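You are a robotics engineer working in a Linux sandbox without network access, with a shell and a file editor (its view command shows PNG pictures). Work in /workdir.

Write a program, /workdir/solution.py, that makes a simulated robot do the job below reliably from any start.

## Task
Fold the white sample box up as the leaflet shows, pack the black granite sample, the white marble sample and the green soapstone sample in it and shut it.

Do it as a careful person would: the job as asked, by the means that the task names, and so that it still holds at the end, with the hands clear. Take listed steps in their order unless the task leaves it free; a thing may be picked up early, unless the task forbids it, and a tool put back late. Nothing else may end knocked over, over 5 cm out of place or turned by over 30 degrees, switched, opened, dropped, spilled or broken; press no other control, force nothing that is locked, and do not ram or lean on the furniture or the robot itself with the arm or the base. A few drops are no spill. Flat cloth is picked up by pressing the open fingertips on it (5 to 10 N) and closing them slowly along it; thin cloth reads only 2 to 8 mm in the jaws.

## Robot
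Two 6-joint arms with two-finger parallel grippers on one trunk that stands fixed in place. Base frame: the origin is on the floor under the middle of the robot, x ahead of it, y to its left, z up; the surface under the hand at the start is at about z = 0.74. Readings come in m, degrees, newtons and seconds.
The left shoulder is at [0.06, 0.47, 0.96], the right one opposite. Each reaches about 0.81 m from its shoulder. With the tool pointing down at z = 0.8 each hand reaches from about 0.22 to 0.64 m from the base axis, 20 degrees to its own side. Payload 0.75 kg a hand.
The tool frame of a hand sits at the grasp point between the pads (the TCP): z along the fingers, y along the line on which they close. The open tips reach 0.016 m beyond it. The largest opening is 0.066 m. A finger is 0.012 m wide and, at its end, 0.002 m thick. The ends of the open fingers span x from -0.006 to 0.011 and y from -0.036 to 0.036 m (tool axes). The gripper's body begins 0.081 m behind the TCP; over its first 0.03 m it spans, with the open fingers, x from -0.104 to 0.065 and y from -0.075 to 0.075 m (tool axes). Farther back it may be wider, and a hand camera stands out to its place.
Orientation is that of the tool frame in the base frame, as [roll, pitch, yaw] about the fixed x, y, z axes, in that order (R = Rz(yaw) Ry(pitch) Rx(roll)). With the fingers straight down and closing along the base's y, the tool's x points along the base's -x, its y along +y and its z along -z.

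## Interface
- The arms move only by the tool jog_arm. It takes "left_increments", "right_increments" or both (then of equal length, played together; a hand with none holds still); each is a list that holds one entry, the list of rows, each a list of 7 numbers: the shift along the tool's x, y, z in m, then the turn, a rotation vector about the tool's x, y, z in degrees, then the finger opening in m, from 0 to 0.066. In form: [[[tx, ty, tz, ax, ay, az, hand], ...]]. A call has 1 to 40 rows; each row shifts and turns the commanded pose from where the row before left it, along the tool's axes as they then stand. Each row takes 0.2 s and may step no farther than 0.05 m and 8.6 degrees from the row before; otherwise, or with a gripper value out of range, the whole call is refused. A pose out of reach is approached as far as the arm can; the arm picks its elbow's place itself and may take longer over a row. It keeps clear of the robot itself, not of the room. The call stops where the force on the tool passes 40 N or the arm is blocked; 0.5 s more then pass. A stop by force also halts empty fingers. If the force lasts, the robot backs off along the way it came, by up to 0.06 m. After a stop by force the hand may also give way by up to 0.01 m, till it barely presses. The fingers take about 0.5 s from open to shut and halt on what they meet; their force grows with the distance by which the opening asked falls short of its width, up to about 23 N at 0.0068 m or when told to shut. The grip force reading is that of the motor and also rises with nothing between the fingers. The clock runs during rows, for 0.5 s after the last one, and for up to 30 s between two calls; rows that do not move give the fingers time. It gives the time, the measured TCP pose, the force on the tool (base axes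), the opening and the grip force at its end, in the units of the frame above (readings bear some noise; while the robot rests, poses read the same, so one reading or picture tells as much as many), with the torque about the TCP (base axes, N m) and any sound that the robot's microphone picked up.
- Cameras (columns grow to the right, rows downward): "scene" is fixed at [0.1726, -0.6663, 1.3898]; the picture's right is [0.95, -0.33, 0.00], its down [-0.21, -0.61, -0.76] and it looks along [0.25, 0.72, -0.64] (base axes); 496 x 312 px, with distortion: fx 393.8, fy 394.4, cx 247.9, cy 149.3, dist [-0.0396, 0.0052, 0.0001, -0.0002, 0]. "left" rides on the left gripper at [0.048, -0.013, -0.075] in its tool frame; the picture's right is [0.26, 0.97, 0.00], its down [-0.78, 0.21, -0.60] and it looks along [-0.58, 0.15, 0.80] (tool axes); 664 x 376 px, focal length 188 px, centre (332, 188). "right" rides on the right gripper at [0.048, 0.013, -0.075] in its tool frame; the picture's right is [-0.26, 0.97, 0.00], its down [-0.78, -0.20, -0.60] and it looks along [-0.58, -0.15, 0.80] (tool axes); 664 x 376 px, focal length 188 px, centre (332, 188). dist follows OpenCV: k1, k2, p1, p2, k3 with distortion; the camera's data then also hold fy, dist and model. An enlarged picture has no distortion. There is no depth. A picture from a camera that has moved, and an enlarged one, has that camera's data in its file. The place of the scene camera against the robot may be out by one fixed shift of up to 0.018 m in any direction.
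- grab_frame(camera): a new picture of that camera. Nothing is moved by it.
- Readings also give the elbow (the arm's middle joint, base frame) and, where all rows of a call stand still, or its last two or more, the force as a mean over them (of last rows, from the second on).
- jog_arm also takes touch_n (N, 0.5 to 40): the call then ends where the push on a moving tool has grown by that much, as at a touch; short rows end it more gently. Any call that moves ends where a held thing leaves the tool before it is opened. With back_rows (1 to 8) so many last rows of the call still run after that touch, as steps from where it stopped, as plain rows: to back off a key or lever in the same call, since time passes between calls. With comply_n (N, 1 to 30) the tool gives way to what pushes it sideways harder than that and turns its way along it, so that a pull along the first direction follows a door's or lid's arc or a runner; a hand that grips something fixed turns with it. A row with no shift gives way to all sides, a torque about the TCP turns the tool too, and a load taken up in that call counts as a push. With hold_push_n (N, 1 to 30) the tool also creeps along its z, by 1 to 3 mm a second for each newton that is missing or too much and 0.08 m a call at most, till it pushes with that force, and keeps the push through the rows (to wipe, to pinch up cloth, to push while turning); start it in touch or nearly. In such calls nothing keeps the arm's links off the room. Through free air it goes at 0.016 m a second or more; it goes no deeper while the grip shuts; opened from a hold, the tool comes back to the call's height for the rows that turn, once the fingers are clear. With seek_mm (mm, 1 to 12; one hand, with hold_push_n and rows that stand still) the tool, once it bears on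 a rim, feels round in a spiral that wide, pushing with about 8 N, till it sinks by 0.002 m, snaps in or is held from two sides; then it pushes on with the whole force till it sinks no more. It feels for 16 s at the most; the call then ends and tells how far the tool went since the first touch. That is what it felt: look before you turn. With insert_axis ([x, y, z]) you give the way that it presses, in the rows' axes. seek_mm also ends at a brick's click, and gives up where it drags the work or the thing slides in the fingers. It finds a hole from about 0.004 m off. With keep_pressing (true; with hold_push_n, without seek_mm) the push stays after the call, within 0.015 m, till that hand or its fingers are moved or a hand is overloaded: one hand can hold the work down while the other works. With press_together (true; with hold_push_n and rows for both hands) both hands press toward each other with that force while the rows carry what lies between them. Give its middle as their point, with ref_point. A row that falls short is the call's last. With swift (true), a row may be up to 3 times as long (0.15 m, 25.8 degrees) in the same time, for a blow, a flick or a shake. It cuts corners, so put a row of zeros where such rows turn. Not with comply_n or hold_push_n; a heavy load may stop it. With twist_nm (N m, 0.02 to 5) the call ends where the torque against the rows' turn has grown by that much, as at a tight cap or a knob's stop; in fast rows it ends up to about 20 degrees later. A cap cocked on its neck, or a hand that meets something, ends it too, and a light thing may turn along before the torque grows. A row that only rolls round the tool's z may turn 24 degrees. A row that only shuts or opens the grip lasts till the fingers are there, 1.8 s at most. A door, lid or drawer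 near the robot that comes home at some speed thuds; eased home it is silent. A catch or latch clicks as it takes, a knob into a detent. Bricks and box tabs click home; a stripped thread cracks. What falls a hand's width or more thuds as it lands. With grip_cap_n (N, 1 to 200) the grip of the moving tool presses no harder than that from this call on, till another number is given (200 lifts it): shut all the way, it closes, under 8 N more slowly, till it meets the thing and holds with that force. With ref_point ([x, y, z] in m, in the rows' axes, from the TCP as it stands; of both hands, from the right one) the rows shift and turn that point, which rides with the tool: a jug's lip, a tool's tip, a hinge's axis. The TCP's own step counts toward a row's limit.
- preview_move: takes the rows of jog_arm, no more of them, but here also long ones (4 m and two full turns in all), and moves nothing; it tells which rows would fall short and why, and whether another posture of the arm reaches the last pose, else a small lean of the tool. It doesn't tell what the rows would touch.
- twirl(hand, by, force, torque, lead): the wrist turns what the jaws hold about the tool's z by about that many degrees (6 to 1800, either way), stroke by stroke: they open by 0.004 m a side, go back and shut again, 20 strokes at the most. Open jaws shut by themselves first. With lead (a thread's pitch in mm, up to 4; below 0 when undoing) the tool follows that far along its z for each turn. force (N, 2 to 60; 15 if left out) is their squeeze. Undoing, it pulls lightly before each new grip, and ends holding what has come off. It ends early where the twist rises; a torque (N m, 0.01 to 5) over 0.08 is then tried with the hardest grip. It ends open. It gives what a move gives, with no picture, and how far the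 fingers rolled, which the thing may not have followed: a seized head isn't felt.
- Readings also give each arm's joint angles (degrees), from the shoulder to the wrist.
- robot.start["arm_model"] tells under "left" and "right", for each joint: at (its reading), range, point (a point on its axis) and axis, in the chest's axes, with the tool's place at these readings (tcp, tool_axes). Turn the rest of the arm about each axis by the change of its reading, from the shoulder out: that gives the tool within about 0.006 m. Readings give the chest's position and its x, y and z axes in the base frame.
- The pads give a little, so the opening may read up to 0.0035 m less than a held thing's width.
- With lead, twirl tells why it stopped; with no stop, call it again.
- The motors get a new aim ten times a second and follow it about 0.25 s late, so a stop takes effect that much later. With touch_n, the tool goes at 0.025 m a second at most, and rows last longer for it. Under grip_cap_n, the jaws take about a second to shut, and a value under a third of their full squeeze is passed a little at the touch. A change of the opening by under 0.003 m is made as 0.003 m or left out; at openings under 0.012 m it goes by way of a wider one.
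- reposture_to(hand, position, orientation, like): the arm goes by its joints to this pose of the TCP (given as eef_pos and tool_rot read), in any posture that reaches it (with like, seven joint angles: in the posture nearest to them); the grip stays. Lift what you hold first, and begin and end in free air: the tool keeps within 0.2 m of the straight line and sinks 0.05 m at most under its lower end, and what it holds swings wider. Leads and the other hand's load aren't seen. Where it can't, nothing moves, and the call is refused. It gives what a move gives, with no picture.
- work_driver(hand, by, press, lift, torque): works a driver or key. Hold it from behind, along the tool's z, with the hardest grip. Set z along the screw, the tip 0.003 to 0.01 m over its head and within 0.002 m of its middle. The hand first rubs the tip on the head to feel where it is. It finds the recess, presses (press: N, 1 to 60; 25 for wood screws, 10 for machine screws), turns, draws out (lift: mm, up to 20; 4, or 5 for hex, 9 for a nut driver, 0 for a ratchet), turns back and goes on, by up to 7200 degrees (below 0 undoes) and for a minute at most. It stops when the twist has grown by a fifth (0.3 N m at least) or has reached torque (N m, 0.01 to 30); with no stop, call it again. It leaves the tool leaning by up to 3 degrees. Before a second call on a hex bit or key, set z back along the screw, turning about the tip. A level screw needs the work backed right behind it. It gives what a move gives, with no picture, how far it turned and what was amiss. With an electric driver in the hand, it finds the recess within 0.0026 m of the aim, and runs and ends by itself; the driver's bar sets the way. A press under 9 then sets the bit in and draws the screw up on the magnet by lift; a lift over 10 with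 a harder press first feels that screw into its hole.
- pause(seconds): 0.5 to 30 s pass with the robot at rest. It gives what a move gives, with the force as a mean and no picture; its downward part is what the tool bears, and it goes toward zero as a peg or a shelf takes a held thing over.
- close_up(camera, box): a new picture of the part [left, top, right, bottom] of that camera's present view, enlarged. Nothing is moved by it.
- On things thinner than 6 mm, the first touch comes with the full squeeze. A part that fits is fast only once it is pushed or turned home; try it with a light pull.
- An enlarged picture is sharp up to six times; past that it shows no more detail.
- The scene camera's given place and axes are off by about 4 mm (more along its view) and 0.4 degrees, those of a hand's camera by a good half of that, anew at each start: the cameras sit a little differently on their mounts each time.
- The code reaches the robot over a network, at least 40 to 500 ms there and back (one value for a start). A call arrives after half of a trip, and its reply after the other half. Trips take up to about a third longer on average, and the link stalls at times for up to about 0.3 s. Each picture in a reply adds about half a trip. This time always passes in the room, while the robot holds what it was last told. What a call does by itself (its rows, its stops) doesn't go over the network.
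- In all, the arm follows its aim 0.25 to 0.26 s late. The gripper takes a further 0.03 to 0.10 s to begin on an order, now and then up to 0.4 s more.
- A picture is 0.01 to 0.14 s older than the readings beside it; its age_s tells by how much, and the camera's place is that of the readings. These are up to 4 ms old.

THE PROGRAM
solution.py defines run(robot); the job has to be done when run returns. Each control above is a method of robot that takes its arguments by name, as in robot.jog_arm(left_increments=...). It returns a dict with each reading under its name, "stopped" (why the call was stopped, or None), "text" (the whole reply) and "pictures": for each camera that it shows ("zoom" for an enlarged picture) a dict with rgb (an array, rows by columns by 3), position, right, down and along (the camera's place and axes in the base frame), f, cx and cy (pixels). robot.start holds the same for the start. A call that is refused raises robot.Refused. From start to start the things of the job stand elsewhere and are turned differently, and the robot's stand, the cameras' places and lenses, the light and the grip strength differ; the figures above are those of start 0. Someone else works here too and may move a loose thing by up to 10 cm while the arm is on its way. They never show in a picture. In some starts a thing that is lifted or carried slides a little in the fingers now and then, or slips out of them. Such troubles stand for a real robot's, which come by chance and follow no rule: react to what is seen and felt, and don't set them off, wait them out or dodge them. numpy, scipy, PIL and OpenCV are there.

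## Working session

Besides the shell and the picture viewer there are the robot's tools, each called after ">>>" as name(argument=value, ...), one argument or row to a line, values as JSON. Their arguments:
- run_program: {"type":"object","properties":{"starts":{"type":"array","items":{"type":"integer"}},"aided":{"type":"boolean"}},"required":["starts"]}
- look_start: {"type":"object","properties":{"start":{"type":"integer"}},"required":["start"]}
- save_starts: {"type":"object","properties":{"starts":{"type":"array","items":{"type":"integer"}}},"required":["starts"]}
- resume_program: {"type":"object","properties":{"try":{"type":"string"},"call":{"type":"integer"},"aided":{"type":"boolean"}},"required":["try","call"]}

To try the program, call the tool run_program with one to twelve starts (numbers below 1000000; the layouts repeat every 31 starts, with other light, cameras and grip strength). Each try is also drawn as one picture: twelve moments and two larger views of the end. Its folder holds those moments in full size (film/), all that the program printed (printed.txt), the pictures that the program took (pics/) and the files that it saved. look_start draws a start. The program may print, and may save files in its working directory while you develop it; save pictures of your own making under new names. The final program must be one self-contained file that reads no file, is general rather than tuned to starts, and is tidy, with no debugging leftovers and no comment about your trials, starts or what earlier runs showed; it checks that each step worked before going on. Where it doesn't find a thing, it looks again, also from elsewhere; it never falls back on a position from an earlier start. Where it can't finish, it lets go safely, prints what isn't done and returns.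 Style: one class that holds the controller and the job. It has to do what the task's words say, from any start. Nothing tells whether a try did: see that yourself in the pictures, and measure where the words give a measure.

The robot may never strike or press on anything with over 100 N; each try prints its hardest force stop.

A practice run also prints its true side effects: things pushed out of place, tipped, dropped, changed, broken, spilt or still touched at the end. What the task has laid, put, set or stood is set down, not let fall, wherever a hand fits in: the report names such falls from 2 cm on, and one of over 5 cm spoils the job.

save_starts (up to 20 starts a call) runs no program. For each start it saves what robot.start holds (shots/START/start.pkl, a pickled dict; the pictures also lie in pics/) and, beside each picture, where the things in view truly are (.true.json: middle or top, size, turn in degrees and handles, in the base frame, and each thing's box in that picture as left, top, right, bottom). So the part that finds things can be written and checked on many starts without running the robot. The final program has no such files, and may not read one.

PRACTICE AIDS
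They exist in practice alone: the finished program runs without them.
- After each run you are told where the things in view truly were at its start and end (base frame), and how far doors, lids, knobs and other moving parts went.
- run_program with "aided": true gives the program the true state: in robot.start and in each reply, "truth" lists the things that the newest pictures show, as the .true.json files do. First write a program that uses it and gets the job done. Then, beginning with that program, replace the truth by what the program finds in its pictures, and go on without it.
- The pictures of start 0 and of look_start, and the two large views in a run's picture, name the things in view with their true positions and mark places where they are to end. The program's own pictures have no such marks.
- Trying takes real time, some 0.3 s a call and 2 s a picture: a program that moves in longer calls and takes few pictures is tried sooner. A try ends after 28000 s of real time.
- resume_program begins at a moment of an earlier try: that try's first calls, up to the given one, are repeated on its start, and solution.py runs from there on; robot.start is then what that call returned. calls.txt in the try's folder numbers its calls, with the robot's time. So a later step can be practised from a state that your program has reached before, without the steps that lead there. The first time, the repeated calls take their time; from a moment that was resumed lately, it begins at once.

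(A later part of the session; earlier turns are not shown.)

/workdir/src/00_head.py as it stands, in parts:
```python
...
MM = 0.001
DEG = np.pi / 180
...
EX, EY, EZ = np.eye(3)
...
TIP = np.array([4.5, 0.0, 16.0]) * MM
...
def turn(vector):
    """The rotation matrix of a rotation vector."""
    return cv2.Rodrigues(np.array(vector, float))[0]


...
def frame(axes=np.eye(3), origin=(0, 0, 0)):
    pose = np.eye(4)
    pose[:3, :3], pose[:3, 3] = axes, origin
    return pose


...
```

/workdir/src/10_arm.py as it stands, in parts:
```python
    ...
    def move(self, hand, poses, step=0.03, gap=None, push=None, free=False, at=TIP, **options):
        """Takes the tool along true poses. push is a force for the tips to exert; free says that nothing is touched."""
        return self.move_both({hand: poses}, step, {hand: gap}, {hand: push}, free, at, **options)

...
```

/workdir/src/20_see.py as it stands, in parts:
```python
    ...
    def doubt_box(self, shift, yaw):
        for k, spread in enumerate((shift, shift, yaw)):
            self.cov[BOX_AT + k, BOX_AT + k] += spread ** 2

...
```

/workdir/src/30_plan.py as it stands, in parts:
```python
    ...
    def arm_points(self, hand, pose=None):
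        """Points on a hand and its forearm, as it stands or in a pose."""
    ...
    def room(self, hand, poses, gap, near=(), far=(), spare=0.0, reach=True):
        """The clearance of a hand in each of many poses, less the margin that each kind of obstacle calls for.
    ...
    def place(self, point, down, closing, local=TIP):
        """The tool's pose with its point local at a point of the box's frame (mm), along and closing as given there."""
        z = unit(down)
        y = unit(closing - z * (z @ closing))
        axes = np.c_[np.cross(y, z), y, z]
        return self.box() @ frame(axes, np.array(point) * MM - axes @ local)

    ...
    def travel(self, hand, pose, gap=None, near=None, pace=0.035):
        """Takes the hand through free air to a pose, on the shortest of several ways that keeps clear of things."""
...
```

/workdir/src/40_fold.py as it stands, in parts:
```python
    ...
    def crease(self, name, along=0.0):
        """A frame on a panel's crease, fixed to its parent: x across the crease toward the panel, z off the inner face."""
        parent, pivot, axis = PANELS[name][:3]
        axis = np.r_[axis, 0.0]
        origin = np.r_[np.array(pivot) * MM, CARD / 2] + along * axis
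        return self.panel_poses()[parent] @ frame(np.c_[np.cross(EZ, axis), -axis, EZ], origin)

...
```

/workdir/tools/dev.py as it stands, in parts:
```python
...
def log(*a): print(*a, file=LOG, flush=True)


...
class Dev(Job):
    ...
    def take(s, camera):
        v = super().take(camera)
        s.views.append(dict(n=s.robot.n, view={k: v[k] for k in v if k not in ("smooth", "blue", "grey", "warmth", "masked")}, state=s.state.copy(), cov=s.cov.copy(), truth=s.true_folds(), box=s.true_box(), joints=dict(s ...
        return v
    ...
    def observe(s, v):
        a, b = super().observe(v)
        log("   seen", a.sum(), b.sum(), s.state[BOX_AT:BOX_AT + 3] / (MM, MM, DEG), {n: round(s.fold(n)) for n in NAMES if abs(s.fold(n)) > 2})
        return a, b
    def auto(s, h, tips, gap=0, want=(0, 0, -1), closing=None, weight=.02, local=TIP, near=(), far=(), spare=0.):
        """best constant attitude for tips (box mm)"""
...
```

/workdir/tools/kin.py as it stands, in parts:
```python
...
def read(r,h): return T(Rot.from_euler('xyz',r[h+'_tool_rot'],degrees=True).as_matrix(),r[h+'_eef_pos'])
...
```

```bash
cd /workdir; cat src/20_see.py
```

```text
    # ---------------------------------------------------------------- the model of the box

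    @staticmethod
    def model_edges(spacing=4 * MM):
        """Points on the blank's cut edges: panel number, place, outward direction, and whether wood lies beyond."""
        found = []

        def add(name, a, b, outward, wide):
            count = max(1, int(np.linalg.norm(b - a) / spacing))
            for share in (np.arange(count) + 0.5) / count:
                found.append((NAMES.index(name), *(a + share * (b - a)), 0, *outward, 0, wide))

        for name, (_, _, _, outline, uncut) in PANELS.items():
            corners = np.array(outline) * MM
            following = np.roll(corners, -1, 0)
            sense = np.sign(np.sum(corners[:, 0] * following[:, 1] - corners[:, 1] * following[:, 0]))
            for k, (a, b) in enumerate(zip(corners, following)):
                if k not in uncut:
                    along = unit(b - a)
                    slit = name in ("front", "back") or ("ear" in name and k == 4)
                    add(name, a, b, sense * np.array([along[1], -along[0]]), not slit)
        for s in (1, -1):
            for y, outward in ((SLOT[2], 1), (SLOT[3], -1)):
                add("base", np.array([s * SLOT[0], y]) * MM, np.array([s * SLOT[1], y]) * MM, (0, outward), False)
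        found = np.array(found)
        return found[:, 0].astype(int), found[:, 1:4], found[:, 4:7], found[:, 7] > 0

    def box(self):
        """The frame of the box: the middle of its base, on the table."""
        x, y, yaw = self.state[BOX_AT:BOX_AT + 3]
        return frame(turn(EZ * yaw), (x, y, TABLE))

    def fold(self, name):
        return self.state[FOLD_AT + NAMES.index(name)] / DEG

    def panel_poses(self, folds=None):
        """For each panel, the pose that takes the flat blank's coordinates to the room. folds overrides angles."""
        poses = {}
        for name, (parent, pivot, axis, _, _) in PANELS.items():
            if parent is None:
                poses[name] = self.box()
            else:
                angle = (folds or {}).get(name, self.fold(name))
                axes, pivot = turn(np.r_[axis, 0] * angle * DEG), np.r_[np.array(pivot) * MM, CARD / 2]
                poses[name] = poses[parent] @ frame(axes, pivot - axes @ pivot)
        return poses

    def doubt(self, index, spread, value=None):
        """Forgets what is known of one estimated quantity."""
        self.cov[index], self.cov[:, index] = 0, 0
        self.cov[index, index] = spread ** 2
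        if value is not None:
            self.state[index] = value

    def doubt_box(self, shift, yaw):
        for k, spread in enumerate((shift, shift, yaw)):
            self.cov[BOX_AT + k, BOX_AT + k] += spread ** 2

    def expect(self, name, angle, spread):
        self.doubt(FOLD_AT + NAMES.index(name), spread * DEG, angle * DEG)

    # ---------------------------------------------------------------- the cameras

    def take(self, camera):
        """A picture, with the channels that the searches use."""
        return self.prepare(camera, self.robot.grab_frame(camera=camera)["pictures"][camera])

    def prepare(self, camera, picture):
        rgb = cv2.GaussianBlur(picture["rgb"].astype("f4"), (0, 0), 0.7)
        bright = np.percentile(rgb.max(2), 90)
        dark = cv2.morphologyEx((rgb.max(2) < 0.3 * bright).astype("u1"), cv2.MORPH_OPEN, np.ones((7, 7), "u1"))
        view = dict(picture, camera=camera, smooth=rgb, blue=rgb[..., 2] / bright, grey=rgb.mean(2) / bright,
                    warmth=(rgb[..., 0] - rgb[..., 2]) / (rgb[..., 0] + rgb[..., 2] + 10),
                    masked=cv2.dilate(dark, np.ones((7, 7), "u1")))
        if camera in HANDS:
            view["joints"], view["gap"] = self.joints[camera].copy(), self.opening(camera)
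        return view

    def mount(self, hand):
        own = self.state[ARM_AT[hand]:]
        shift, axes = MOUNT[hand]
        return frame(turn(np.array(axes) * DEG) @ turn(own[9:12]), np.array(shift) * MM + own[6:9])

    def camera(self, view):
        """The camera's pose, and its twist (velocity at the origin, rate of turn) for each estimated quantity."""
        twists = np.zeros((STATE_SIZE, 6))

        def spin(index, axes, point):
            twists[index:index + len(axes)] = np.c_[np.cross(point, axes), axes]

        if view["camera"] == "scene":
            own = self.state[SCENE_AT:]
            axes = Rotation.from_matrix(np.c_[view["right"], view["down"], view["along"]]).as_matrix()
            pose = frame(turn(own[3:6]) @ axes, view["position"] + own[:3])
            twists[SCENE_AT:SCENE_AT + 3, :3] = np.eye(3)
            spin(SCENE_AT + 3, np.eye(3), pose[:3, 3])
            return pose, twists
        hand, shake = view["camera"], self.state[SHAKE_AT:SHAKE_AT + 6]
        at = ARM_AT[hand]
        tool, points, axes = self.true_chain(hand, view["joints"])
        tool = frame(turn(shake[3:]) @ tool[:3, :3], tool[:3, 3] + shake[:3])
        pose = tool @ self.mount(hand)
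        spin(at, axes, points)
        twists[at + 6:at + 9, :3] = tool[:3, :3].T
        spin(at + 9, pose[:3, :3].T, pose[:3, 3])
        twists[at + 12:at + 15, :3] = twists[SHAKE_AT:SHAKE_AT + 3, :3] = np.eye(3)
        spin(SHAKE_AT + 3, np.eye(3), tool[:3, 3])
        return pose, twists

    @staticmethod
    def project(view, pose, points):
        """Pixels and depths of points."""
        local = (np.asarray(points) - pose[:3, 3]) @ pose[:3, :3]
        flat = local[..., :2] / np.maximum(local[..., 2:], 1e-3)
        if view.get("dist") is not None:
            square = np.minimum(np.sum(flat ** 2, -1, keepdims=True), 2.0)
            flat = flat * (1 + view["dist"][0] * square + view["dist"][1] * square ** 2)
        return flat * (view["f"], view.get("fy", view["f"])) + (view["cx"] - 0.5, view["cy"] - 0.5), local[..., 2]

    def across(self, view, pose, points, along, outward):
        """Pixels of edge points, the edge's outward normal in the picture, and how a shift in the room moves it."""
        pixels, depth = self.project(view, pose, points)
        slope = np.stack([self.project(view, pose, points + 1e-4 * e)[0] - pixels for e in np.eye(3)], -1) / 1e-4
        tangent = unit(np.einsum("nij,nj->ni", slope, along))
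        normal = np.c_[tangent[:, 1], -tangent[:, 0]]
        normal *= np.sign(np.einsum("ni,nij,nj->n", normal, slope, outward))[:, None]
        size = np.array(view["grey"].shape[::-1])
        inside = (depth > 0.02) & (pixels > 3).all(1) & (pixels < size - 4).all(1)
        return pixels, normal, np.einsum("ni,nij->nj", normal, slope), inside

    def hidden(self, eye, points, poses):
        """Which points lie behind a panel, as seen from the eye."""
        behind = np.zeros(len(points), bool)
        for name, pose in poses.items():
            back = np.linalg.inv(pose)
            start, ends = carry(back, eye) - EZ * CARD / 2, carry(back, points) - EZ * CARD / 2
            crossing = (start[2] * ends[:, 2] < 0) & (np.abs(ends[:, 2]) > 0.6 * CARD)
            hit = start[:2] + (ends[crossing, :2] - start[:2]) * (start[2] / (start[2] - ends[crossing, 2:]))
            behind[crossing] |= self.outside_by(name, hit) < 2 * MM
        return behind

    @staticmethod
    def outside_by(name, points):
        """How far points in a panel's plane lie outside its convex outline; below zero inside."""
        corners = cv2.convexHull(np.array(PANELS[name][3], "f4"))[:, 0] * MM
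        along = unit(np.roll(corners, -1, 0) - corners)
        normals = np.c_[along[:, 1], -along[:, 0]]
        return (points @ normals.T - np.sum(corners * normals, 1)).max(-1)

    def box_points(self, view, folds=None, visible_only=True):
        """The cut edges on the faces that the camera sees: pixels, normals, derivatives by the state, and which show."""
        owner, flat, outward, _ = self.edges
        pose, twists = self.camera(view)
        poses = self.panel_poses(folds)
        stack = np.array([poses[name] for name in NAMES])
        axes, origin = stack[owner, :3, :3], stack[owner, :3, 3]
        points = np.einsum("nij,nj->ni", axes, flat + EZ * CARD / 2) + origin
        facing = np.sum(unit(pose[:3, 3] - points) * axes[:, :, 2], 1)
        points += axes[:, :, 2] * np.sign(facing)[:, None] * CARD / 2
        outward = np.einsum("nij,nj->ni", axes, outward)
        pixels, normal, slope, shows = self.across(view, pose, points, np.cross(outward, axes[:, :, 2]), outward)
        shows &= np.abs(facing) > 0.12
        if visible_only:
            shows[shows] = ~self.hidden(pose[:3, 3], points[shows], poses)
        wrench = np.c_[slope, np.cross(points, slope)]
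        jacobian = -wrench @ twists.T
        jacobian[:, BOX_AT:BOX_AT + 2] = slope[:, :2]
        jacobian[:, BOX_AT + 2] = wrench @ np.r_[np.cross(poses["base"][:3, 3], EZ), EZ]
        moves = np.eye(len(NAMES), dtype=bool)
        for k, name in enumerate(NAMES[1:], 1):
            parent, pivot, axis = PANELS[name][:3]
            moves[k] |= moves[NAMES.index(parent)]
            axis, pivot = poses[name][:3, :3] @ np.r_[axis, 0], carry(poses[name], np.r_[np.array(pivot) * MM, CARD / 2])
            jacobian[:, FOLD_AT + k] = wrench @ np.r_[np.cross(pivot, axis), axis]
        jacobian[:, FOLD_AT:] *= moves[owner]
        return pixels, normal, jacobian, shows

    def finger_points(self, view):
        """As box_points, for the outline of the two open fingertips in their own hand's picture."""
        hand = view["camera"]
        points, along, outward = [], [], []
        for s in (1, -1):
            near, far = np.array([9.0, s * 500 * view["gap"], 16]), np.array([-0.6, s * 500 * view["gap"], 16])
            for a, b, out in ((near, far, EZ), (far, far + (-8.8, s * 2.4, -25), -EX),
                              (near + (0, s * 2.5, 0), near + (5.3, s * 12.6, -25), EX + s * EY)):
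                for share in np.linspace(0.2, 0.8, 6):
                    points.append((a + share * (b - a)) * MM)
                    along.append(unit(b - a))
                    outward.append(out)
        points, pose = np.array(points), self.mount(hand)
        pixels, normal, slope, shows = self.across(view, pose, points, np.array(along), np.array(outward, float))
        jacobian = np.zeros((len(points), STATE_SIZE))
        at = ARM_AT[hand]
        jacobian[:, at + 6:at + 9] = -slope
        jacobian[:, at + 9:at + 12] = -np.cross(points - pose[:3, 3], slope) @ pose[:3, :3]
        return pixels, normal, jacobian, shows

    @staticmethod
    def strongest_step(image, mask, pixels, normal, reach, width, least):
        """Along each normal, where the image falls most steeply within reach: offsets, and which are clear."""
        pitch = 1.0 if reach.max() > 8 else 0.5
        offsets = np.arange(-np.ceil(reach.max()) - 3, np.ceil(reach.max()) + 3.01, pitch)
        grid = pixels[:, None] + normal[:, None] * offsets[None, :, None]
        drop = sample(image, grid - normal[:, None] * width / 2) - sample(image, grid + normal[:, None] * width / 2)
        if mask is not None:
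            drop *= sample(mask, grid) == 0
        peak = np.zeros_like(drop)
        peak[:, 1:-1] = drop[:, 1:-1] * ((drop[:, 1:-1] >= drop[:, :-2]) & (drop[:, 1:-1] >= drop[:, 2:]))
        peak *= np.abs(offsets) <= reach[:, None]
        best = np.clip((peak * np.exp(-0.5 * (offsets / reach[:, None]) ** 2)).argmax(1), 1, len(offsets) - 2)
        a, b, c = (drop[np.arange(len(best)), best + k] for k in (-1, 0, 1))
        clear = (peak[np.arange(len(best)), best] > least) & (a > 0) & (c > 0)
        return offsets[best] + pitch * np.clip(0.5 * (a - c) / (a - 2 * b + c - 1e-9), -1, 1), clear

    def adjust(self, view, model, measure, limits):
        """Fits the estimate to the edges of a picture, from coarse to fine. Returns which show and which fit."""
        prior, cov = self.state.copy(), self.cov
        fitting = shows = None
        gain = np.zeros_like(cov)
        for limit in limits:
            pixels, normal, jacobian, shows = model(view)
            reach = np.clip(2.5 + 3 * np.sqrt(np.sum(jacobian @ cov * jacobian, 1)), 0, limit)
            fitting = np.zeros(len(shows), bool)
            if not shows.any():
                break
            used = np.flatnonzero(shows)
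            offset, clear = measure(view, used, pixels[used], normal[used], reach[used])
            used, offset = used[clear], offset[clear]
            jacobian, scale = jacobian[used], np.maximum(reach[used] / 4, 0.7)
            target = offset + jacobian @ (self.state - prior)
            error = offset / 2
            for _ in range(5):
                weight = 1 / (1 + (error / scale) ** 2) / np.maximum(scale, 1.0) ** 2
                information = jacobian.T @ (jacobian * weight[:, None])
                gain = np.linalg.solve(np.eye(STATE_SIZE) + cov @ information, cov)
                change = gain @ (jacobian.T @ (weight * target))
                error = target - jacobian @ change
            self.state = prior + change
            fitting[used] = np.abs(error) < 1.2
        if fitting.any():
            self.cov = (gain + gain.T) / 2
        return shows, fitting

    def measure_card(self, view, used, pixels, normal, reach):
        fine = self.strongest_step(view["blue"], view["masked"], pixels, normal, np.minimum(reach, 8), 1.0, 0.035)
        if reach.max() <= 8:
            return fine
        offset, clear = self.strongest_step(-view["warmth"], view["masked"], pixels, normal, reach, 4.0, 0.08)
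        return np.where(reach > 8, offset, fine[0]), np.where(reach > 8, clear & self.edges[3][used], fine[1])

    def measure_fingers(self, view, _, pixels, normal, reach):
        return self.strongest_step(-view["grey"], None, pixels, normal, reach, 1.0, 0.08)

    def observe(self, view):
        """Corrects the arm, the box and its folds by one picture. Returns which edge points show and which fit."""
        hand = view["camera"]
        for k in range(6):
            self.doubt(SHAKE_AT + k, 0.4 * MM if k < 3 else 0.12 * DEG, 0.0)
        if hand in HANDS:
            travel = np.linalg.norm((view["joints"] - self.seen_at[hand]) * (1, 1, 1, 1, 1, 0.3))
            joints = np.arange(6) + ARM_AT[hand]
            self.cov[joints, joints] += (0.1 * DEG) ** 2 * min(travel, 1.5)
            self.seen_at[hand] = view["joints"]
        shows, fitting = self.adjust(view, self.box_points, self.measure_card, (40, 28, 18, 12, 8, 5, 3, 3))
        shows[shows] = sample(view["masked"], self.box_points(view, visible_only=False)[0][None, shows])[0] == 0
        return shows, fitting
```

```bash
cd /workdir; cat src/30_plan.py src/40_fold.py
```

```text
    # ---------------------------------------------------------------- room for the hands

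    @staticmethod
    def hand_corners(gap):
        """Points on the outline of a hand, in its tool frame."""
        blocks = [(x, y, z) for low, high in HAND_BLOCKS for x in (low[0], high[0])
                  for y in (low[1], (low[1] + high[1]) / 2, high[1]) for z in (low[2], high[2])]
        fingers = [(4.5 + sx * width, sy * (gap / 2 / MM + y), 16 - back) for back, width, thick in FINGER
                   for sx in (1, -1) for sy in (1, -1) for y in (0, thick)]
        return np.array(blocks + fingers) * MM

    @staticmethod
    def hand_distance(points, gap, spare=0.0):
        """How far points given in the tool frame lie outside the hand; the last stretch of the fingers is spared."""
        x, y, z = (points[..., k] / np.float32(MM) for k in range(3))
        back, aside = 16 - z, np.abs(y) - gap / 2 / MM
        distance = np.maximum.reduce([spare / MM - back, back - 92, -aside, aside - 25, (aside - 2 - 0.42 * back) * 0.92,
                                      np.abs(x - 4.5) - 30, (np.abs(x - 4.5) - 5 - 0.36 * back) * 0.94])
        for low, high in HAND_BLOCKS:
            np.minimum(distance, np.maximum.reduce([low[0] - x, x - high[0], low[1] - y, y - high[1],
                                                    low[2] - z, z - high[2]]), out=distance)
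        return distance * MM

    def arm_points(self, hand, pose=None):
        """Points on a hand and its forearm, as it stands or in a pose."""
        q = self.joints[hand] if pose is None else self.readings_for(hand, pose)[0]
        pose, points, _ = self.true_chain(hand, q)
        corners = self.hand_corners(self.gap[hand])
        ring = np.vstack([np.eye(3), -np.eye(3)]) * 0.03
        forearm = [points[3] + share * (points[2] - points[3]) + ring for share in (0, 0.15, 0.3, 0.5, 0.75)]
        return np.vstack([carry(pose, corners)] + forearm)

    def card_points(self, folds=None, without=()):
        """Points on the panels that stand off the table."""
        poses = self.panel_poses(folds)
        points = np.vstack([carry(poses[name], self.skin[name]) for name in NAMES if name not in without])
        return points[points[:, 2] > TABLE + 5 * MM]

    @staticmethod
    def model_skin():
        """For each panel, points in its middle plane: close together on its outline, sparse inside."""
        skin = {}
        for name, (_, _, _, outline, _) in PANELS.items():
            corners = np.array(outline)
            rim = [np.linspace(a, b, int(np.linalg.norm(b - a) / 8) + 1, endpoint=False)
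                   for a, b in zip(corners, np.roll(corners, -1, 0))]
            low, high = corners.min(0), corners.max(0)
            grid = np.mgrid[low[0] + 11:high[0] - 5:15, low[1] + 11:high[1] - 5:15].reshape(2, -1).T
            flat = np.vstack(rim + [grid[Job.outside_by(name, grid * MM) < 0]])
            skin[name] = np.c_[flat * MM, np.full(len(flat), CARD / 2)]
        return skin

    def room(self, hand, poses, gap, near=(), far=(), spare=0.0, reach=True):
        """The clearance of a hand in each of many poses, less the margin that each kind of obstacle calls for.

        near are points of things that the hand works among, far are points of things to stay well clear of.
        """
        corners = self.hand_corners(gap)
        corners = corners[corners[:, 2] < -0.02] @ poses[:, :3, :3].transpose(0, 2, 1) + poses[:, None, :3, 3]
        room = np.minimum(corners[..., 2].min(1) - TABLE - 8 * MM,
                          np.maximum(corners[..., 0] - BODY_FRONT, corners[..., 2] - BODY_TOP).min(1))
        if self.leaflet is not None:
            local = carry(np.linalg.inv(self.leaflet), corners)
            outside = np.maximum.reduce([local[..., 2], np.abs(local[..., 0]) - 0.21, local[..., 1] - 0.3])
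            room = np.minimum(room, outside.min(1) - 12 * MM)
        if reach:
            room = np.minimum(room, 0.2 * (self.readings_for(hand, poses)[1] - 2 * DEG))
        for points, margin, skip in ((near, 2.5 * MM, spare), (far, 15 * MM, 0.0)):
            alive = np.flatnonzero(room > -10 * MM)
            if len(points) and len(alive):
                low, high = poses[alive, :3, 3].min(0) - 0.24, poses[alive, :3, 3].max(0) + 0.24
                points = points[((points > low) & (points < high)).all(1)].astype("f4")
                for part in np.array_split(alive, 1 + len(alive) * len(points) // 200000):
                    local = (points - poses[part, None, :3, 3].astype("f4")) @ poses[part, :3, :3].astype("f4")
                    room[part] = np.minimum(room[part], self.hand_distance(local, gap, skip).min(1, initial=1) - margin)
        return room

    @staticmethod
    def attitudes(most=60, pitch=10, rolls=12):
        """Tool orientations that lean up to so many degrees from straight down."""
        leans = [(a, b, 0) for a in range(-most, most + 1, pitch) for b in range(-most, most + 1, pitch)
                 if np.hypot(a, b) <= most + 1]
        spins = Rotation.from_rotvec(np.outer(np.arange(rolls) * 2 * np.pi / rolls, EZ)).as_matrix()
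        axes = Rotation.from_rotvec(np.array(leans) * DEG).as_matrix()[:, None] @ spins @ np.diag([-1.0, 1, -1])
        return axes.reshape(-1, 3, 3)

    @staticmethod
    def poses_at(point, axes, local=TIP):
        """Tool poses with these axes that have the tool's point local at a point of the room."""
        poses = np.zeros(np.shape(axes)[:-2] + (4, 4))
        poses[..., :3, :3], poses[..., :3, 3], poses[..., 3, 3] = axes, point - axes @ local, 1
        return poses

    def spot(self, x, y, z):
        """A point of the box's frame, given in mm, in the room."""
        return carry(self.box(), np.array([x, y, z]) * MM)

    def place(self, point, down, closing, local=TIP):
        """The tool's pose with its point local at a point of the box's frame (mm), along and closing as given there."""
        z = unit(down)
        y = unit(closing - z * (z @ closing))
        axes = np.c_[np.cross(y, z), y, z]
        return self.box() @ frame(axes, np.array(point) * MM - axes @ local)

    def others(self, hand):
        """Points on the other arm."""
        return self.arm_points(HANDS[hand == "left"])

    def joint_path(self, hand, poses, pace):
        """Joint readings, one per row, from where the arm is sent now through some poses, straight in the joints."""
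        stops = np.vstack([self.goal[hand], self.readings_for(hand, np.array(poses))[0]])
        path = []
        for a, b in zip(stops, stops[1:]):
            shift = np.linalg.norm(self.chain(hand, a)[0][:3, 3] - self.chain(hand, b)[0][:3, 3])
            count = int(np.ceil(max(shift / pace, np.abs(b - a).max() / (7 * DEG), 1e-3)))
            path += [a + (b - a) * (k + 1) / count for k in range(count)]
        before = path[-2] if len(path) > 1 else stops[0]
        return path[:-1] + [before + share * (path[-1] - before) for share in (0.6, 0.9, 1.0)]

    def travel(self, hand, pose, gap=None, near=None, pace=0.035):
        """Takes the hand through free air to a pose, on the shortest of several ways that keeps clear of things."""
        near = self.card_points() if near is None else near
        here, best = self.true_chain(hand, self.goal[hand])[0], None
        gap = self.gap[hand] if gap is None else gap

        def backed(start, rise, back):
            return frame(start[:3, :3], start[:3, 3] + rise * EZ - back * start[:3, 2])

        ways = [[]] + [[backed(here, *leave), backed(pose, *come)] for size in (0.03, 0.07, 0.12, 0.18)
                       for leave in ((size, 0), (0, size)) for come in ((size, 0), (0, size))]
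        for way in ways:
            if self.readings_for(hand, np.array(way + [pose]))[1].min() < 0:
                continue
            path = self.joint_path(hand, way + [pose], 0.012)
            poses = np.array([self.true_chain(hand, q)[0] for q in path])
            tips = poses[:, :3, 3] + poses[:, :3, :3] @ TIP
            room = np.minimum(self.room(hand, poses, max(gap, self.gap[hand]), near, self.others(hand), reach=False),
                              tips[:, 2] - TABLE - CARD)
            from_ends = np.minimum(np.linalg.norm(tips - tips[0], axis=1), np.linalg.norm(tips - tips[-1], axis=1))
            worst = (room - np.minimum(min(room[0], room[-1], 0) - 1 * MM + 0.3 * from_ends, 12 * MM)).min()
            if best is None or worst > best[0]:
                best = worst, way
            if worst >= 0:
                break
        if best is None:
            raise RuntimeError(f"the {hand} hand cannot reach where it is needed")
        before, self.gap[hand] = self.joints[hand], gap
        points = [(q, np.zeros(6)) for q in self.joint_path(hand, best[1] + [pose], pace)]
        done = self.play({hand: self.rows_for(hand, points, gap)})
        if done:
            self.learn_friction(hand, before)
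        return done

    # ---------------------------------------------------------------- folding with one hand

    def crease(self, name, along=0.0):
        """A frame on a panel's crease, fixed to its parent: x across the crease toward the panel, z off the inner face."""
        parent, pivot, axis = PANELS[name][:3]
        axis = np.r_[axis, 0.0]
        origin = np.r_[np.array(pivot) * MM, CARD / 2] + along * axis
        return self.panel_poses()[parent] @ frame(np.c_[np.cross(EZ, axis), -axis, EZ], origin)

    @staticmethod
    def straddle(crease, inside, roll, lean, flip, gap):
        """The pose of a hand with one fingertip on the parent panel, so far inside a crease, and the other across it.

        The hand is rolled over the parent panel and leans along the crease, by these angles in degrees.
        """
        axes = turn(-EY * roll * DEG) @ turn(EX * lean * DEG) @ np.c_[flip * EY, flip * EX, -EZ]
        corner = TIP + EX * 4.5 * MM * np.clip(-axes[2, 0] * 8, -1, 1) - EY * flip * gap / 2
        return crease @ frame(axes, np.array([-inside, 0, CARD / 2]) - axes @ corner)

    def tip_heights(self, hand, flip):
        """How high the lowest points of the inner and the outer fingertip are, by the estimate."""
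        ends = [[TIP + EX * x + EY * side * flip * self.opening(hand) / 2 for x in (-4.5 * MM, 4.5 * MM)]
                for side in (-1, 1)]
        return carry(self.tool(hand), ends)[..., 2].min(1) - TABLE

    def ratchet(self, hand, name, width, along, leans, flip, most, goal):
        """Folds a panel up from the table by pinching it edge to crease and rolling the hand, stroke by stroke."""
        def pose(roll, gap, lift=0.0):
            result = self.straddle(self.crease(name, along), inside, roll, np.interp(roll, (0, most), leans), flip, gap)
            result[2, 3] += lift
            return result

        def lean_on(rolls, gap, force, finger=-1, **options):
            self.move(hand, [pose(roll, gap) for roll in rolls], 0.007, push=-force * EZ,
                      at=TIP + EY * finger * flip * gap / 2, **options)
            log("      tips", self.tip_heights(hand, flip) / MM, self.reply[hand + "_grip_force"], self.crease(name)[:3, :3].T @ self.reply[hand + "_moment"] * 10)

        inside, gap = 12 * MM, width + 17 * MM
        self.travel(hand, pose(-6, gap, 25 * MM), gap)
        self.doubt_box(1 * MM, 0.3 * DEG)
        self.observe(self.take(hand))
        self.move(hand, pose(-6, gap, 7 * MM), 0.01, free=True)
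        self.settle(hand, pose(-6, gap, 7 * MM), 1.5 * MM)
        lean_on([-7], gap, 6, 1)
        table = self.tip_heights(hand, flip)[1]
        lean_on([0], gap, 8)
        step = self.tip_heights(hand, flip)[0] - table
        roll = -(step - 0.4 * MM) / gap / DEG
        for _ in range(3):
            lean_on([roll], gap, 20)
            hover = step + np.diff(self.tip_heights(hand, flip))[0]
            if 0.1 * MM < hover < 0.9 * MM:
                break
            roll -= (hover - 0.5 * MM) / gap / DEG
        self.set_gap(hand, gap - 11 * MM, grip_cap_n=9)
        gap = self.opening(hand)
        lean_on([roll + 4], gap, 22)
        self.set_gap(hand, gap - 8 * MM, grip_cap_n=15)
        lean_on(np.linspace(roll + 4, most, 5), gap, 22)
        for stroke in range(6):
            gap = self.opening(hand) + 12 * MM
            self.gap[hand] = gap
            lean_on([most], gap, 6)
            lean_on(np.linspace(most, 0, 4), gap, 8)
            self.set_gap(hand, 0.0, grip_cap_n=12)
            gap = self.opening(hand)
            if gap < 6 * MM:
                break
            lean_on(np.linspace(0, most, 5), gap, 16)
            if self.opening(hand) < 6 * MM:
                break
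        inside, gap = 2 * MM, CARD
        self.set_gap(hand, 0.0, grip_cap_n=23)
        lean_on(np.linspace(0, goal - 90, 4), gap, 4)
        lean_on(np.linspace(goal - 90, 0, 3), gap, 2)
        self.set_gap(hand, 0.03)
        self.move(hand, pose(0, gap, 60 * MM), 0.015)
```

```bash
cd /workdir; cat tools/dev.py tools/x2.py tools/fake.py tools/b.py
```

```text
import pickle
np.set_printoptions(precision=1, suppress=True, linewidth=200)
SHORT = {"front": "front wall", "top": "wall top", "inner": "inner wall", "back": "back wall", "lid": "lid", "flap": "lid flap"}
for _e, _w in (("R", "right"), ("L", "left")):
    SHORT.update({"side" + _e: _w + " side", "front ear" + _e: _w + " front ear", "back ear" + _e: _w + " back ear", "wing" + _e: _w + " lid wing"})


LOG = open("log.txt", "w")
def log(*a): print(*a, file=LOG, flush=True)


class Spy:
    def __init__(s, robot):
        s.r, s.start, s.Refused, s.n, s.truth, s.job, s.last = robot, robot.start, robot.Refused, 0, {}, None, {}
        s.keep(robot.start)
    def keep(s, r):
        s.fresh = set()
        for t in r.get("truth") or []:
            s.truth[t["name"]] = t; s.fresh.add(t["name"])
        if "t" in r: s.t = r["t"]
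    def __getattr__(s, name):
        def call(**k):
            r = getattr(s.r, name)(**k); s.n += 1; s.keep(r)
            import sys
            f, who = sys._getframe(1), []
            while f and len(who) < 2:
                if f.f_code.co_name not in ("play", "move_both", "take", "run", "<module>", "<dictcomp>", "<listcomp>"): who.append((f.f_code.co_name, f.f_lineno))
                f = f.f_back
            o = f"{s.n} t{s.t:.0f} " + (f"{who[1][0]}:{who[1][1]} {who[0][0]}" if len(who) > 1 else "")
            j = s.job
            for h in HANDS:
                if h + "_increments" in k and j is not None:
                    back = np.linalg.inv(j.box()); q = j.solve(h, j.read_pose(r, h))[0]
                    tip = carry(back @ j.true_chain(h, q)[0], TIP); want = carry(back @ j.true_chain(h, j.goal[h])[0], TIP)
                    fm = lambda v: ",".join("%.0f" % x for x in v)
                    o += f" {h[0].upper()} tip {fm(tip / MM)} miss {fm((tip - want) / MM)} F {fm(back[:3, :3] @ r[h + '_wrist_force'])} g{r[h + '_finger_gap'] / MM:.1f}"
            if "camera" in k: o += " " + k["camera"]
            now = {n: s.truth["white sample box " + w]["now"] for n, w in SHORT.items() if "white sample box " + w in s.fresh}
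            o += "".join(f" {n}={v:.0f}" for n, v in now.items() if abs(v - s.last.get(n, 0)) > .8)
            s.last.update({n: v for n, v in now.items() if abs(v - s.last.get(n, 0)) > .8})
            b = s.truth.get("white sample box")
            if b and (b["centre"][:2], b["yaw"], b["tilt"]) != s.last.get("box"):
                s.last["box"] = (b["centre"][:2], b["yaw"], b["tilt"]); o += f" box {b['centre'][0] * 1e3:.0f},{b['centre'][1] * 1e3:.0f},{b['yaw'] % 360:.0f}" + (f" tilt{b['tilt']}" if b["tilt"] else "")
            extra = [l for l in r["text"].split("\n") if l and l != "taken" and not l.startswith(("left_", "right_", "chest", "t:", "stops so far", "left joints", "right joints"))]
            log(o, ("!! " + " | ".join(extra)[:200]) if extra else "")
            return r
        return call


class Dev(Job):
    def __init__(s, robot):
        s.views, s.marks = [], {}
        super().__init__(Spy(robot)); s.robot.job = s
    def true_folds(s):
        return {n: s.robot.truth["white sample box " + w]["now"] for n, w in SHORT.items() if "white sample box " + w in s.robot.fresh}
    def true_box(s):
        b = s.robot.truth.get("white sample box")
        return b and (b["centre"], b["yaw"], b["tilt"])
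    def box_from_truth(s):
        c, yaw, _ = s.true_box()
        s.doubt(BOX_AT, .002, c[0]); s.doubt(BOX_AT + 1, .002, c[1]); s.doubt(BOX_AT + 2, .6 * DEG, yaw * DEG)
    def take(s, camera):
        v = super().take(camera)
        s.views.append(dict(n=s.robot.n, view={k: v[k] for k in v if k not in ("smooth", "blue", "grey", "warmth", "masked")}, state=s.state.copy(), cov=s.cov.copy(), truth=s.true_folds(), box=s.true_box(), joints=dict(s.joints), gaps={h: s.opening(h) for h in HANDS}))
        return v
    def say(s, tag, h=None):
        o = f"{s.robot.n} t{s.robot.t:.0f} {tag}"
        if h:
            back = np.linalg.inv(s.box()); want = s.true_chain(h, s.goal[h])[0]
            o += f" tip {carry(back @ s.tool(h), TIP) / MM} miss {back[:3, :3] @ s.miss(h, want) / MM} F {(back[:3, :3] @ s.force(h)).round()} g {s.opening(h) / MM:.1f}"
        print(o, {k: v for k, v in s.true_folds().items() if abs(v) > .5}, s.true_box() if s.true_box() != getattr(s, "lastbox", 0) else "")
        s.lastbox = s.true_box()
    def mark(s, name):
        keep = {k: v for k, v in s.__dict__.items() if k not in ("robot", "views", "reply", "marks", "edges", "skin")}
        s.marks[name] = (s.robot.n, pickle.dumps(keep)); print("MARK", name, s.robot.n)
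    def dump(s):
        keep = {k: v for k, v in s.__dict__.items() if k not in ("robot", "views", "reply", "marks")}
        pickle.dump(dict(start={k: v for k, v in s.robot.start.items()}, views=s.views, keep=keep, marks=s.marks), open("log.pkl", "wb"))
    def look(s, h, pose=None):
        if pose is not None: s.travel(h, pose)
        v = s.take(h)
        if s.opening(h) > .06:
            a, b = s.adjust(v, s.finger_points, s.measure_fingers, (14, 8, 4, 3))
        a, b = s.observe(v)
    def observe(s, v):
        a, b = super().observe(v)
        log("   seen", a.sum(), b.sum(), s.state[BOX_AT:BOX_AT + 3] / (MM, MM, DEG), {n: round(s.fold(n)) for n in NAMES if abs(s.fold(n)) > 2})
        return a, b
    def auto(s, h, tips, gap=0, want=(0, 0, -1), closing=None, weight=.02, local=TIP, near=(), far=(), spare=0.):
        """best constant attitude for tips (box mm)"""
        axes = s.attitudes(70, 10, 12); R = s.box()[:3, :3]
        if closing is not None:
            z = axes[::12, :, 2]; c = R @ np.array(closing, float); y = unit(c - z * (z @ c)[:, None])
            axes = np.concatenate([np.stack([np.cross(k * y, z), k * y, z], -1) for k in (1, -1)])
        room = np.min([s.room(h, s.poses_at(s.spot(*p), axes, local), gap, near, far, spare) for p in tips], 0)
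        q = s.readings_for(h, s.poses_at(s.spot(*tips[0]), axes, local))[0]
        score = np.minimum(room, .012) - weight * np.arccos(np.clip(axes[:, :, 2] @ R @ unit(want), -1, 1)) - .001 * np.abs(q[:, 5] - s.goal[h][5]) - (room < 0)
        k = score.argmax(); log("  auto", h, "room %.0f" % (room[k] / MM), "z", (R.T @ axes[k][:, 2]) * 10, "y", (R.T @ axes[k][:, 1]) * 10)
        return lambda *p: s.poses_at(s.spot(*p), axes[k], local)


def run(robot):
    import base64, zlib
    if RESUME:
        job = Exp.__new__(Exp)
        job.__dict__.update(pickle.loads(zlib.decompress(base64.b64decode(RESUME[2]))))
        job.robot, job.views, job.marks, job.edges = Spy(robot), [], {}, job.model_edges()
        job.skin = job.model_skin()
        job.robot.n, job.reply, job.robot.job = RESUME[1], robot.start, job
    else:
        job = Exp(robot)
    try:
        stages = job.STAGES[job.STAGES.index(RESUME[0]) + 1:] if RESUME else job.STAGES
        for name in stages:
            getattr(job, name)()
            job.note(job.robot.pause(seconds=.5)); job.mark(name)
    finally:
        job.dump()


class Exp(Dev):
    STAGES = ["cal", "side", "gauge"]
    def cal(s):
        s.box_from_truth()
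        D = np.diag([-1., 1, -1])
        s.travel("left", frame(D, [.35, .3, .95]))
        for p, c in (((60, 130, 130), EX), ((90, 60, 70), EY)):
            s.look("right", s.auto("right", [p], OPEN, closing=c)(*p))
        s.travel("right", frame(D, [.35, -.25, .95]))
        for p, d, c in (((90, -30, 130), (0, 0, -1), EY), ((130, -10, 50), (0, .1, -1), EX)):
            s.look("left", s.place(p, d, c))
    def pick(s, h, name, width, most):
        best = None
        for along in (0, -.03, .03, -.05, .05):
            for flip in (1, -1):
                for l0 in range(-40, 41, 10):
                    for l1 in {l0, int(np.clip(l0, -15, 15))}:
                        P = np.array([s.straddle(s.crease(name, along), .012, r, np.interp(r, (0, most), (l0, l1)), flip, .06) for r in (-2.5, most / 2, most)])
                        r = s.room(h, P, .06, s.card_points(without=[name]), s.others(h)).min()
                        sc = min(r, .008) - 1e-4 * abs(l0) - .01 * abs(along)
                        if best is None or sc > best[0]: best = sc, r, along, (l0, l1), flip
        log("pick", best); return best[2:]
    def side(s):
        along, leans, flip = s.pick("left", "sideR", .045, 36)
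        s.ratchet("left", "sideR", .045, along, (25, 15), flip, 36, 120)
        s.expect("sideR", 88, 8); s.doubt_box(.005, 2 * DEG); s.look("left")
    def gauge(s):
        h = "left"
        P = s.auto("right", [(-20, 10, 3)], far=s.arm_points("left", s.place((80, -10, 20), (0, 0, -1), EX)))
        s.travel("right", P(-20, 10, 15), gap=0)
        s.move("right", P(-20, 10, 3), .004, push=-20 * EZ)
        C = s.crease("sideR", .0)
        s.travel(h, s.straddle(C, .004, 0, 10, 1, .034) @ frame(np.eye(3), -.06 * EZ), .034)
        s.move(h, s.straddle(C, .004, 0, 10, 1, .034) @ frame(np.eye(3), -.004 * EZ), .01)
        for g in (22, 18, 14, 10, 6, 10, 14, 18, 30):
            s.move(h, s.straddle(C, .002, 0, 10, 1, g * MM) @ frame(np.eye(3), -.004 * EZ), .01, gap=g * MM, grip_cap_n=200); log("     grip", s.reply["left_grip_force"])
        s.move(h, s.straddle(C, .004, 0, 10, 1, .034) @ frame(np.eye(3), -.06 * EZ), .02)
        pt = lambda a, r=36, off=4.5: (111.5 + r * np.cos(a * DEG) + off * np.sin(a * DEG), 0, 1.5 + r * np.sin(a * DEG) - off * np.cos(a * DEG))
        Q = lambda *p: s.place(p, (-.1, .15, -1), EX)
        inward = -s.box()[:3, 0]
        s.move(h, [Q(150, 0, 65), Q(*pt(45))], .02, gap=0)
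        for top, wait in ((120, 0), (120, 0), (120, 20), (140, 0), (160, 0)):
            s.move("right", P(-20, 10, 3), .004, push=-20 * EZ - 5 * inward)
            s.move(h, [Q(*pt(a)) for a in range(60, 110, 10)], .008, push=5 * inward)
            s.move(h, [Q(*pt(a)) for a in range(110, top + 1, 10)], .008, push=5 * (inward * np.sin(top * DEG) + EZ * np.cos(top * DEG)))
            if wait: s.note(s.robot.pause(seconds=wait))
            s.move(h, [Q(*pt(a)) for a in range(top, 44, -15)], .015)
            s.move("right", P(-20, 10, 3), .004, push=-20 * EZ)
        s.note(s.robot.pause(seconds=20)); s.move(h, Q(150, 0, 80)); s.take(h)
"""A kinematic stand-in for dry runs: finds crashes and reach errors without the simulator."""
import sys,pickle,json,runpy,numpy as np
from scipy.spatial.transform import Rotation as R
class Fake:
    Refused=RuntimeError
    def __init__(s,n):
        s.start=pickle.load(open(f'/workdir/shots/{n}/start.pkl','rb'));T={}
        for c in ['scene','left','right']:
            for t in json.load(open(f'/workdir/shots/{n}/pics/000_{c}.true.json'))['things']: T[t['name']]=t
        s.start['truth']=list(T.values());s.r=dict(s.start);s.r['text']=''
    def jog_arm(s,**k):
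        s.r=dict(s.r)
        for h in ('left','right'):
            if h+'_increments' in k:
                p=np.array(s.r[h+'_eef_pos']);q=R.from_euler('xyz',s.r[h+'_tool_rot'],degrees=True)
                for w in k[h+'_increments'][0]:
                    p=p+q.apply(w[:3]);q=q*R.from_rotvec(w[3:6],degrees=True);s.r[h+'_finger_gap']=w[6]
                s.r[h+'_eef_pos']=list(p);s.r[h+'_tool_rot']=list(q.as_euler('xyz',degrees=True));n=len(k[h+'_increments'][0])
        s.r['t']+=.7+.2*n
        return s.r
    def pause(s,**k): return s.r
    def grab_frame(s,camera):
        p=dict(s.start['pictures'][camera]);p['rgb']=p['rgb']*0+128
        return dict(text='',pictures={camera:p},stopped=None)
    def close_up(s,camera,box): return dict(text='',pictures={'zoom':s.grab_frame(camera)['pictures'][camera]},stopped=None)
if __name__=='__main__':
    import os;os.chdir('/tmp');runpy.run_path('/workdir/solution.py')['run'](Fake(int(sys.argv[1])))
"""b.py x2 [run mark]: builds solution.py for an experiment, optionally resuming after a marked stage."""
import sys,glob,pickle,zlib,base64,py_compile
src="".join(open(f).read() for f in sorted(glob.glob('/workdir/src/*.py')))
res=None
if len(sys.argv)>2:
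    d=glob.glob(f'/workdir/runs/{int(sys.argv[2]):03d}_*')[0]
    n,b=pickle.load(open(d+'/log.pkl','rb'))['marks'][sys.argv[3]]
    res=(sys.argv[3],n,base64.b64encode(zlib.compress(b)).decode()); print('resume',d,'call',n)
open('/workdir/solution.py','w').write(src+open('/workdir/tools/dev.py').read()+open(f'/workdir/tools/{sys.argv[1]}.py').read()+f"\nRESUME = {res!r}\n")
py_compile.compile('/workdir/solution.py',doraise=True)
```

View /workdir/runs/021_start26/film.png

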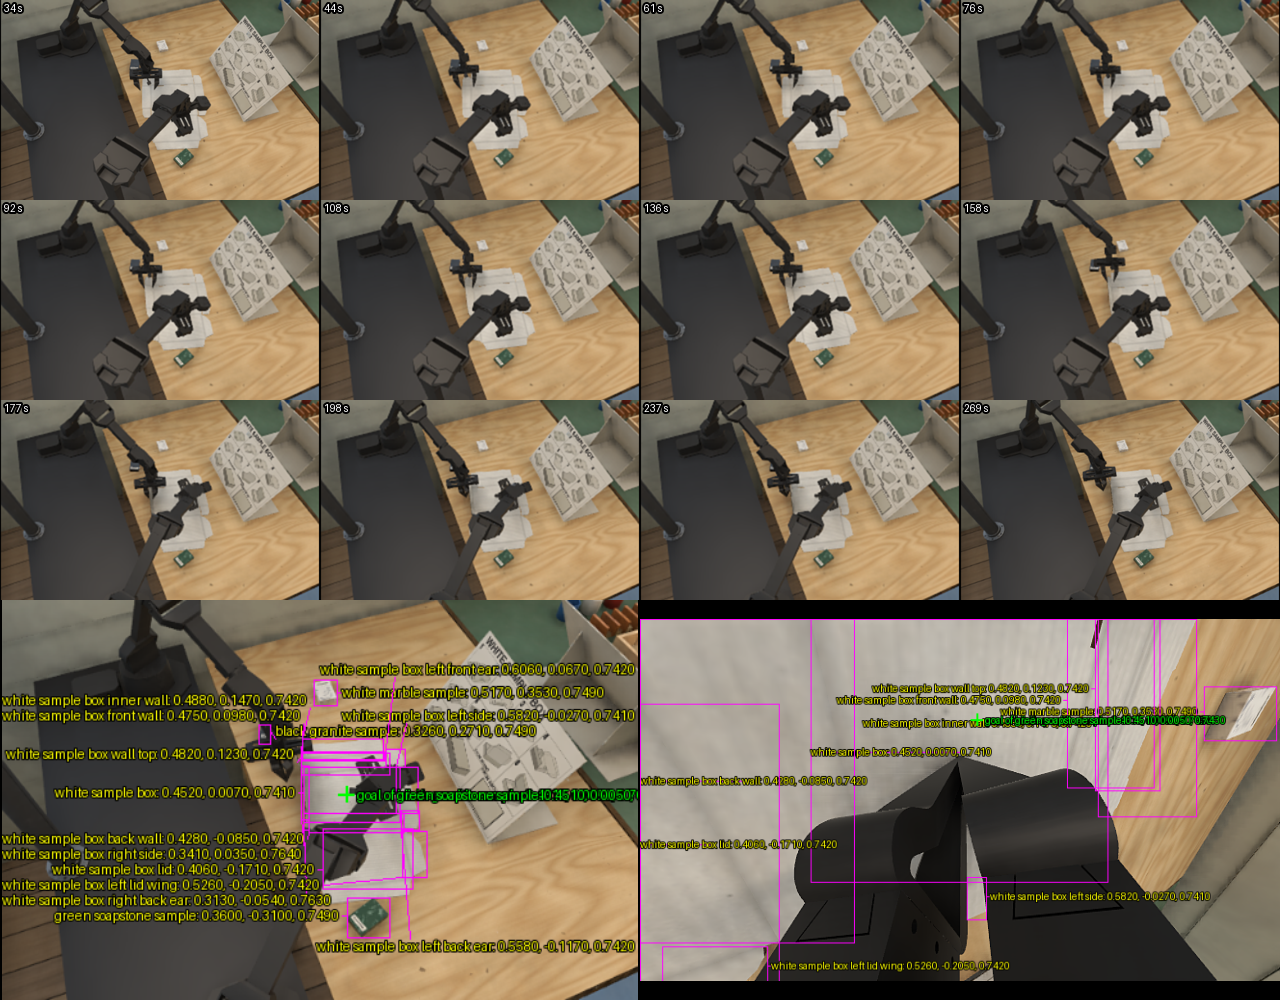

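```bash
cd /workdir
cat > tools/x3.py <<'E'


class Exp(Dev):
    STAGES = ["cal", "test"]
    def hookpose(s, C, x, z, roll, lean, flip, gap):
        axes = turn(-EY * roll * DEG) @ turn(EX * lean * DEG) @ np.c_[flip * EY, flip * EX, -EZ]
        corner = TIP + EX * 4.5 * MM * np.clip(-axes[2, 0] * 8, -1, 1) + EY * flip * gap / 2
        return C @ frame(axes, np.array([x, 0, z + 2 * abs(np.sin(roll * DEG))]) * MM - axes @ corner)
    def test(s):
        h, gap = "left", .04
        P = s.auto("right", [(-20, 10, 3)], far=s.arm_points("left", s.place((110, -10, 20), (0, 0, -1), EX)))
        s.travel("right", P(-20, 10, 15), gap=0)
        s.move("right", P(-20, 10, 3), .004, push=-22 * EZ)
        for roll, lean, force in ((-8, 10, 5), (-8, 10, 9), (-25, 10, 5), (-25, 10, 9), (-40, 5, 6), (-8, 0, 7), (-8, 25, 7)):
            C = s.crease("sideR", .0); out = C[:3, 0]
            H = lambda x, z: s.hookpose(C, x, z, roll, lean, 1, gap)
            log("TRY", roll, lean, force, s.room(h, np.array([H(50, -1.5)]), gap))
            at = TIP + EY * gap / 2
            s.travel(h, H(52, 25), gap)
            s.doubt_box(.002, .6 * DEG); s.observe(s.take(h)); C = s.crease("sideR", .0)
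            s.move(h, H(50, 4), .008, free=True)
            s.move(h, H(49, -1.5), .004, push=-4 * EZ, at=at)
            s.move(h, H(45, -1.5), .002, push=-3 * EZ - force * out, at=at)
            for a in (6, 13):
                s.move(h, H(45 * np.cos(a * DEG), -1.5 + 45 * np.sin(a * DEG)), .002, push=-force * out, at=at)
            s.move(h, H(58, 10), .01)
E
python3 tools/b.py x3 16 cal && python3 - <<'E'
import re
s=open('/workdir/tools/fake.py').read()
print(s[-200:])
E
python3 tools/fake.py 26 && grep TRY /tmp/log.txt
```

```text
resume /workdir/runs/016_start26 call 20
,pictures={'zoom':s.grab_frame(camera)['pictures'][camera]},stopped=None)
if __name__=='__main__':
    import os;os.chdir('/tmp');runpy.run_path('/workdir/solution.py')['run'](Fake(int(sys.argv[1])))

MARK test 82
TRY -8 10 5 [0.]
TRY -8 10 9 [0.]
TRY -25 10 5 [0.]
TRY -25 10 9 [0.]
TRY -40 5 6 [-0.]
TRY -8 0 7 [0.]
TRY -8 25 7 [0.]
```

>>> resume_program(
  try="016_start26",
  call=20,
  aided=true,
)

```text
start 26: the program ran to its end; ended at 138 s after 61 calls; force stops 0; side effects: sample box is still touched; picture: runs/022_start26/film.png
truly, at the start (base frame, m): white sample box middle [0.445, 0.015, 0.741], turned 162.0 degrees; black granite sample middle [0.326, 0.271, 0.749], turned -24.0 degrees; white sample box inside top [0.444, 0.013, 0.743], turned 162.0 degrees; white marble sample middle [0.517, 0.353, 0.749], turned 175.0 degrees; green soapstone sample middle [0.361, -0.307, 0.749], turned -71.0 degrees; white sample box right front ear middle [0.348, 0.149, 0.741], turned to -0.0 degrees (shut 90.0, open 0.0); white sample box right back ear middle [0.288, -0.032, 0.741], turned to 0.0 degrees (shut 90.0, open 0.0); white sample box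 back wall middle [0.415, -0.075, 0.741], turned to -0.0 degrees (shut 90.0, open 0.0); white sample box right lid wing middle [0.268, -0.122, 0.741], turned to 0.0 degrees (shut 90.0, open 0.0); white sample box lid middle [0.387, -0.159, 0.741], turned to -0.0 degrees (shut 90.0, open 0.0); white sample box inner wall middle [0.491, 0.153, 0.741], turned to 0.0 degrees (shut 90.0, open 0.0); white sample box wall top middle [0.483, 0.129, 0.741], turned to -0.0 degrees (shut 90.0, open 0.0); white sample box front wall middle [0.475, 0.104, 0.741], turned to -0.0 degrees (shut 90.0, open 0.0); white sample box right side middle [0.317, 0.057, 0.741], turned to 0.0 degrees (shut 90.0, open 0.0); white sample box lid flap middle [0.36, -0.239, 0.741], turned to 0.0 degrees (shut 90.0, open 0.0); white sample box left lid wing middle [0.503, -0.201, 0.741], turned to 0.0 degrees (shut 90.0, open 0.0)
truly, at the end (base frame, m): white sample box middle [0.459, 0.009, 0.741], turned 160.0 degrees; black granite sample middle [0.326, 0.271, 0.749], turned -24.0 degrees; white sample box inside top [0.458, 0.008, 0.743], turned 160.0 degrees; white marble sample middle [0.517, 0.353, 0.749], turned 175.0 degrees; green soapstone sample middle [0.361, -0.307, 0.749], turned -71.0 degrees; white sample box right side middle [0.333, 0.056, 0.742], turned to 0.5 degrees (shut 90.0, open 0.0); white sample box back wall middle [0.426, -0.079, 0.742], turned to 0.0 degrees (shut 90.0, open 0.0); white sample box right front ear middle [0.366, 0.147, 0.742], turned to 0.0 degrees (shut 90.0, open 0.0); white sample box left side middle [0.584, -0.037, 0.742], turned to 0.0 degrees (shut 90.0, open 0.0); white sample box right back ear middle [0.3, -0.032, 0.742], turned to 0.0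 degrees (shut 90.0, open 0.0); white sample box left back ear middle [0.552, -0.125, 0.742], turned to 0.1 degrees (shut 90.0, open 0.0); white sample box front wall middle [0.491, 0.098, 0.742], turned to 0.0 degrees (shut 90.0, open 0.0); white sample box wall top middle [0.5, 0.122, 0.742], turned to -0.0 degrees (shut 90.0, open 0.0); white sample box left front ear middle [0.618, 0.054, 0.742], turned to 0.0 degrees (shut 90.0, open 0.0); white sample box lid middle [0.395, -0.162, 0.742], turned to -0.0 degrees (shut 90.0, open 0.0); white sample box inner wall middle [0.509, 0.146, 0.742], turned to -0.0 degrees (shut 90.0, open 0.0)
truly, parts that move: white sample box right front ear turns from 90 (shut) to 0 (open) degrees: -0 at the start, -0 to -0 on the way, 0 at the end; white sample box right back ear turns from 90 (shut) to 0 (open) degrees: 0 at the start, 0 to 0 on the way, 0 at the end; white sample box back wall turns from 90 (shut) to 0 (open) degrees: -0 at the start, -0 to -0 on the way, 0 at the end; white sample box right lid wing turns from 90 (shut) to 0 (open) degrees: 0 at the start, 0 to 0 on the way, 0 at the end; white sample box lid turns from 90 (shut) to 0 (open) degrees: -0 at the start, -0 to -0 on the way, -0 at the end; white sample box inner wall turns from 90 (shut) to 0 (open) degrees: 0 at the start, 0 to 0 on the way, -0 at the end; white sample box wall top turns from 90 (shut) to 0 (open) degrees: -0 at the start, -0 to -0 on the way, -0 at the end; white sample box front wall turns from 90 (shut) to 0 (open) degrees: -0 at the start, -0 to 0.1 on the way, 0 at the end
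MARK test 81
```

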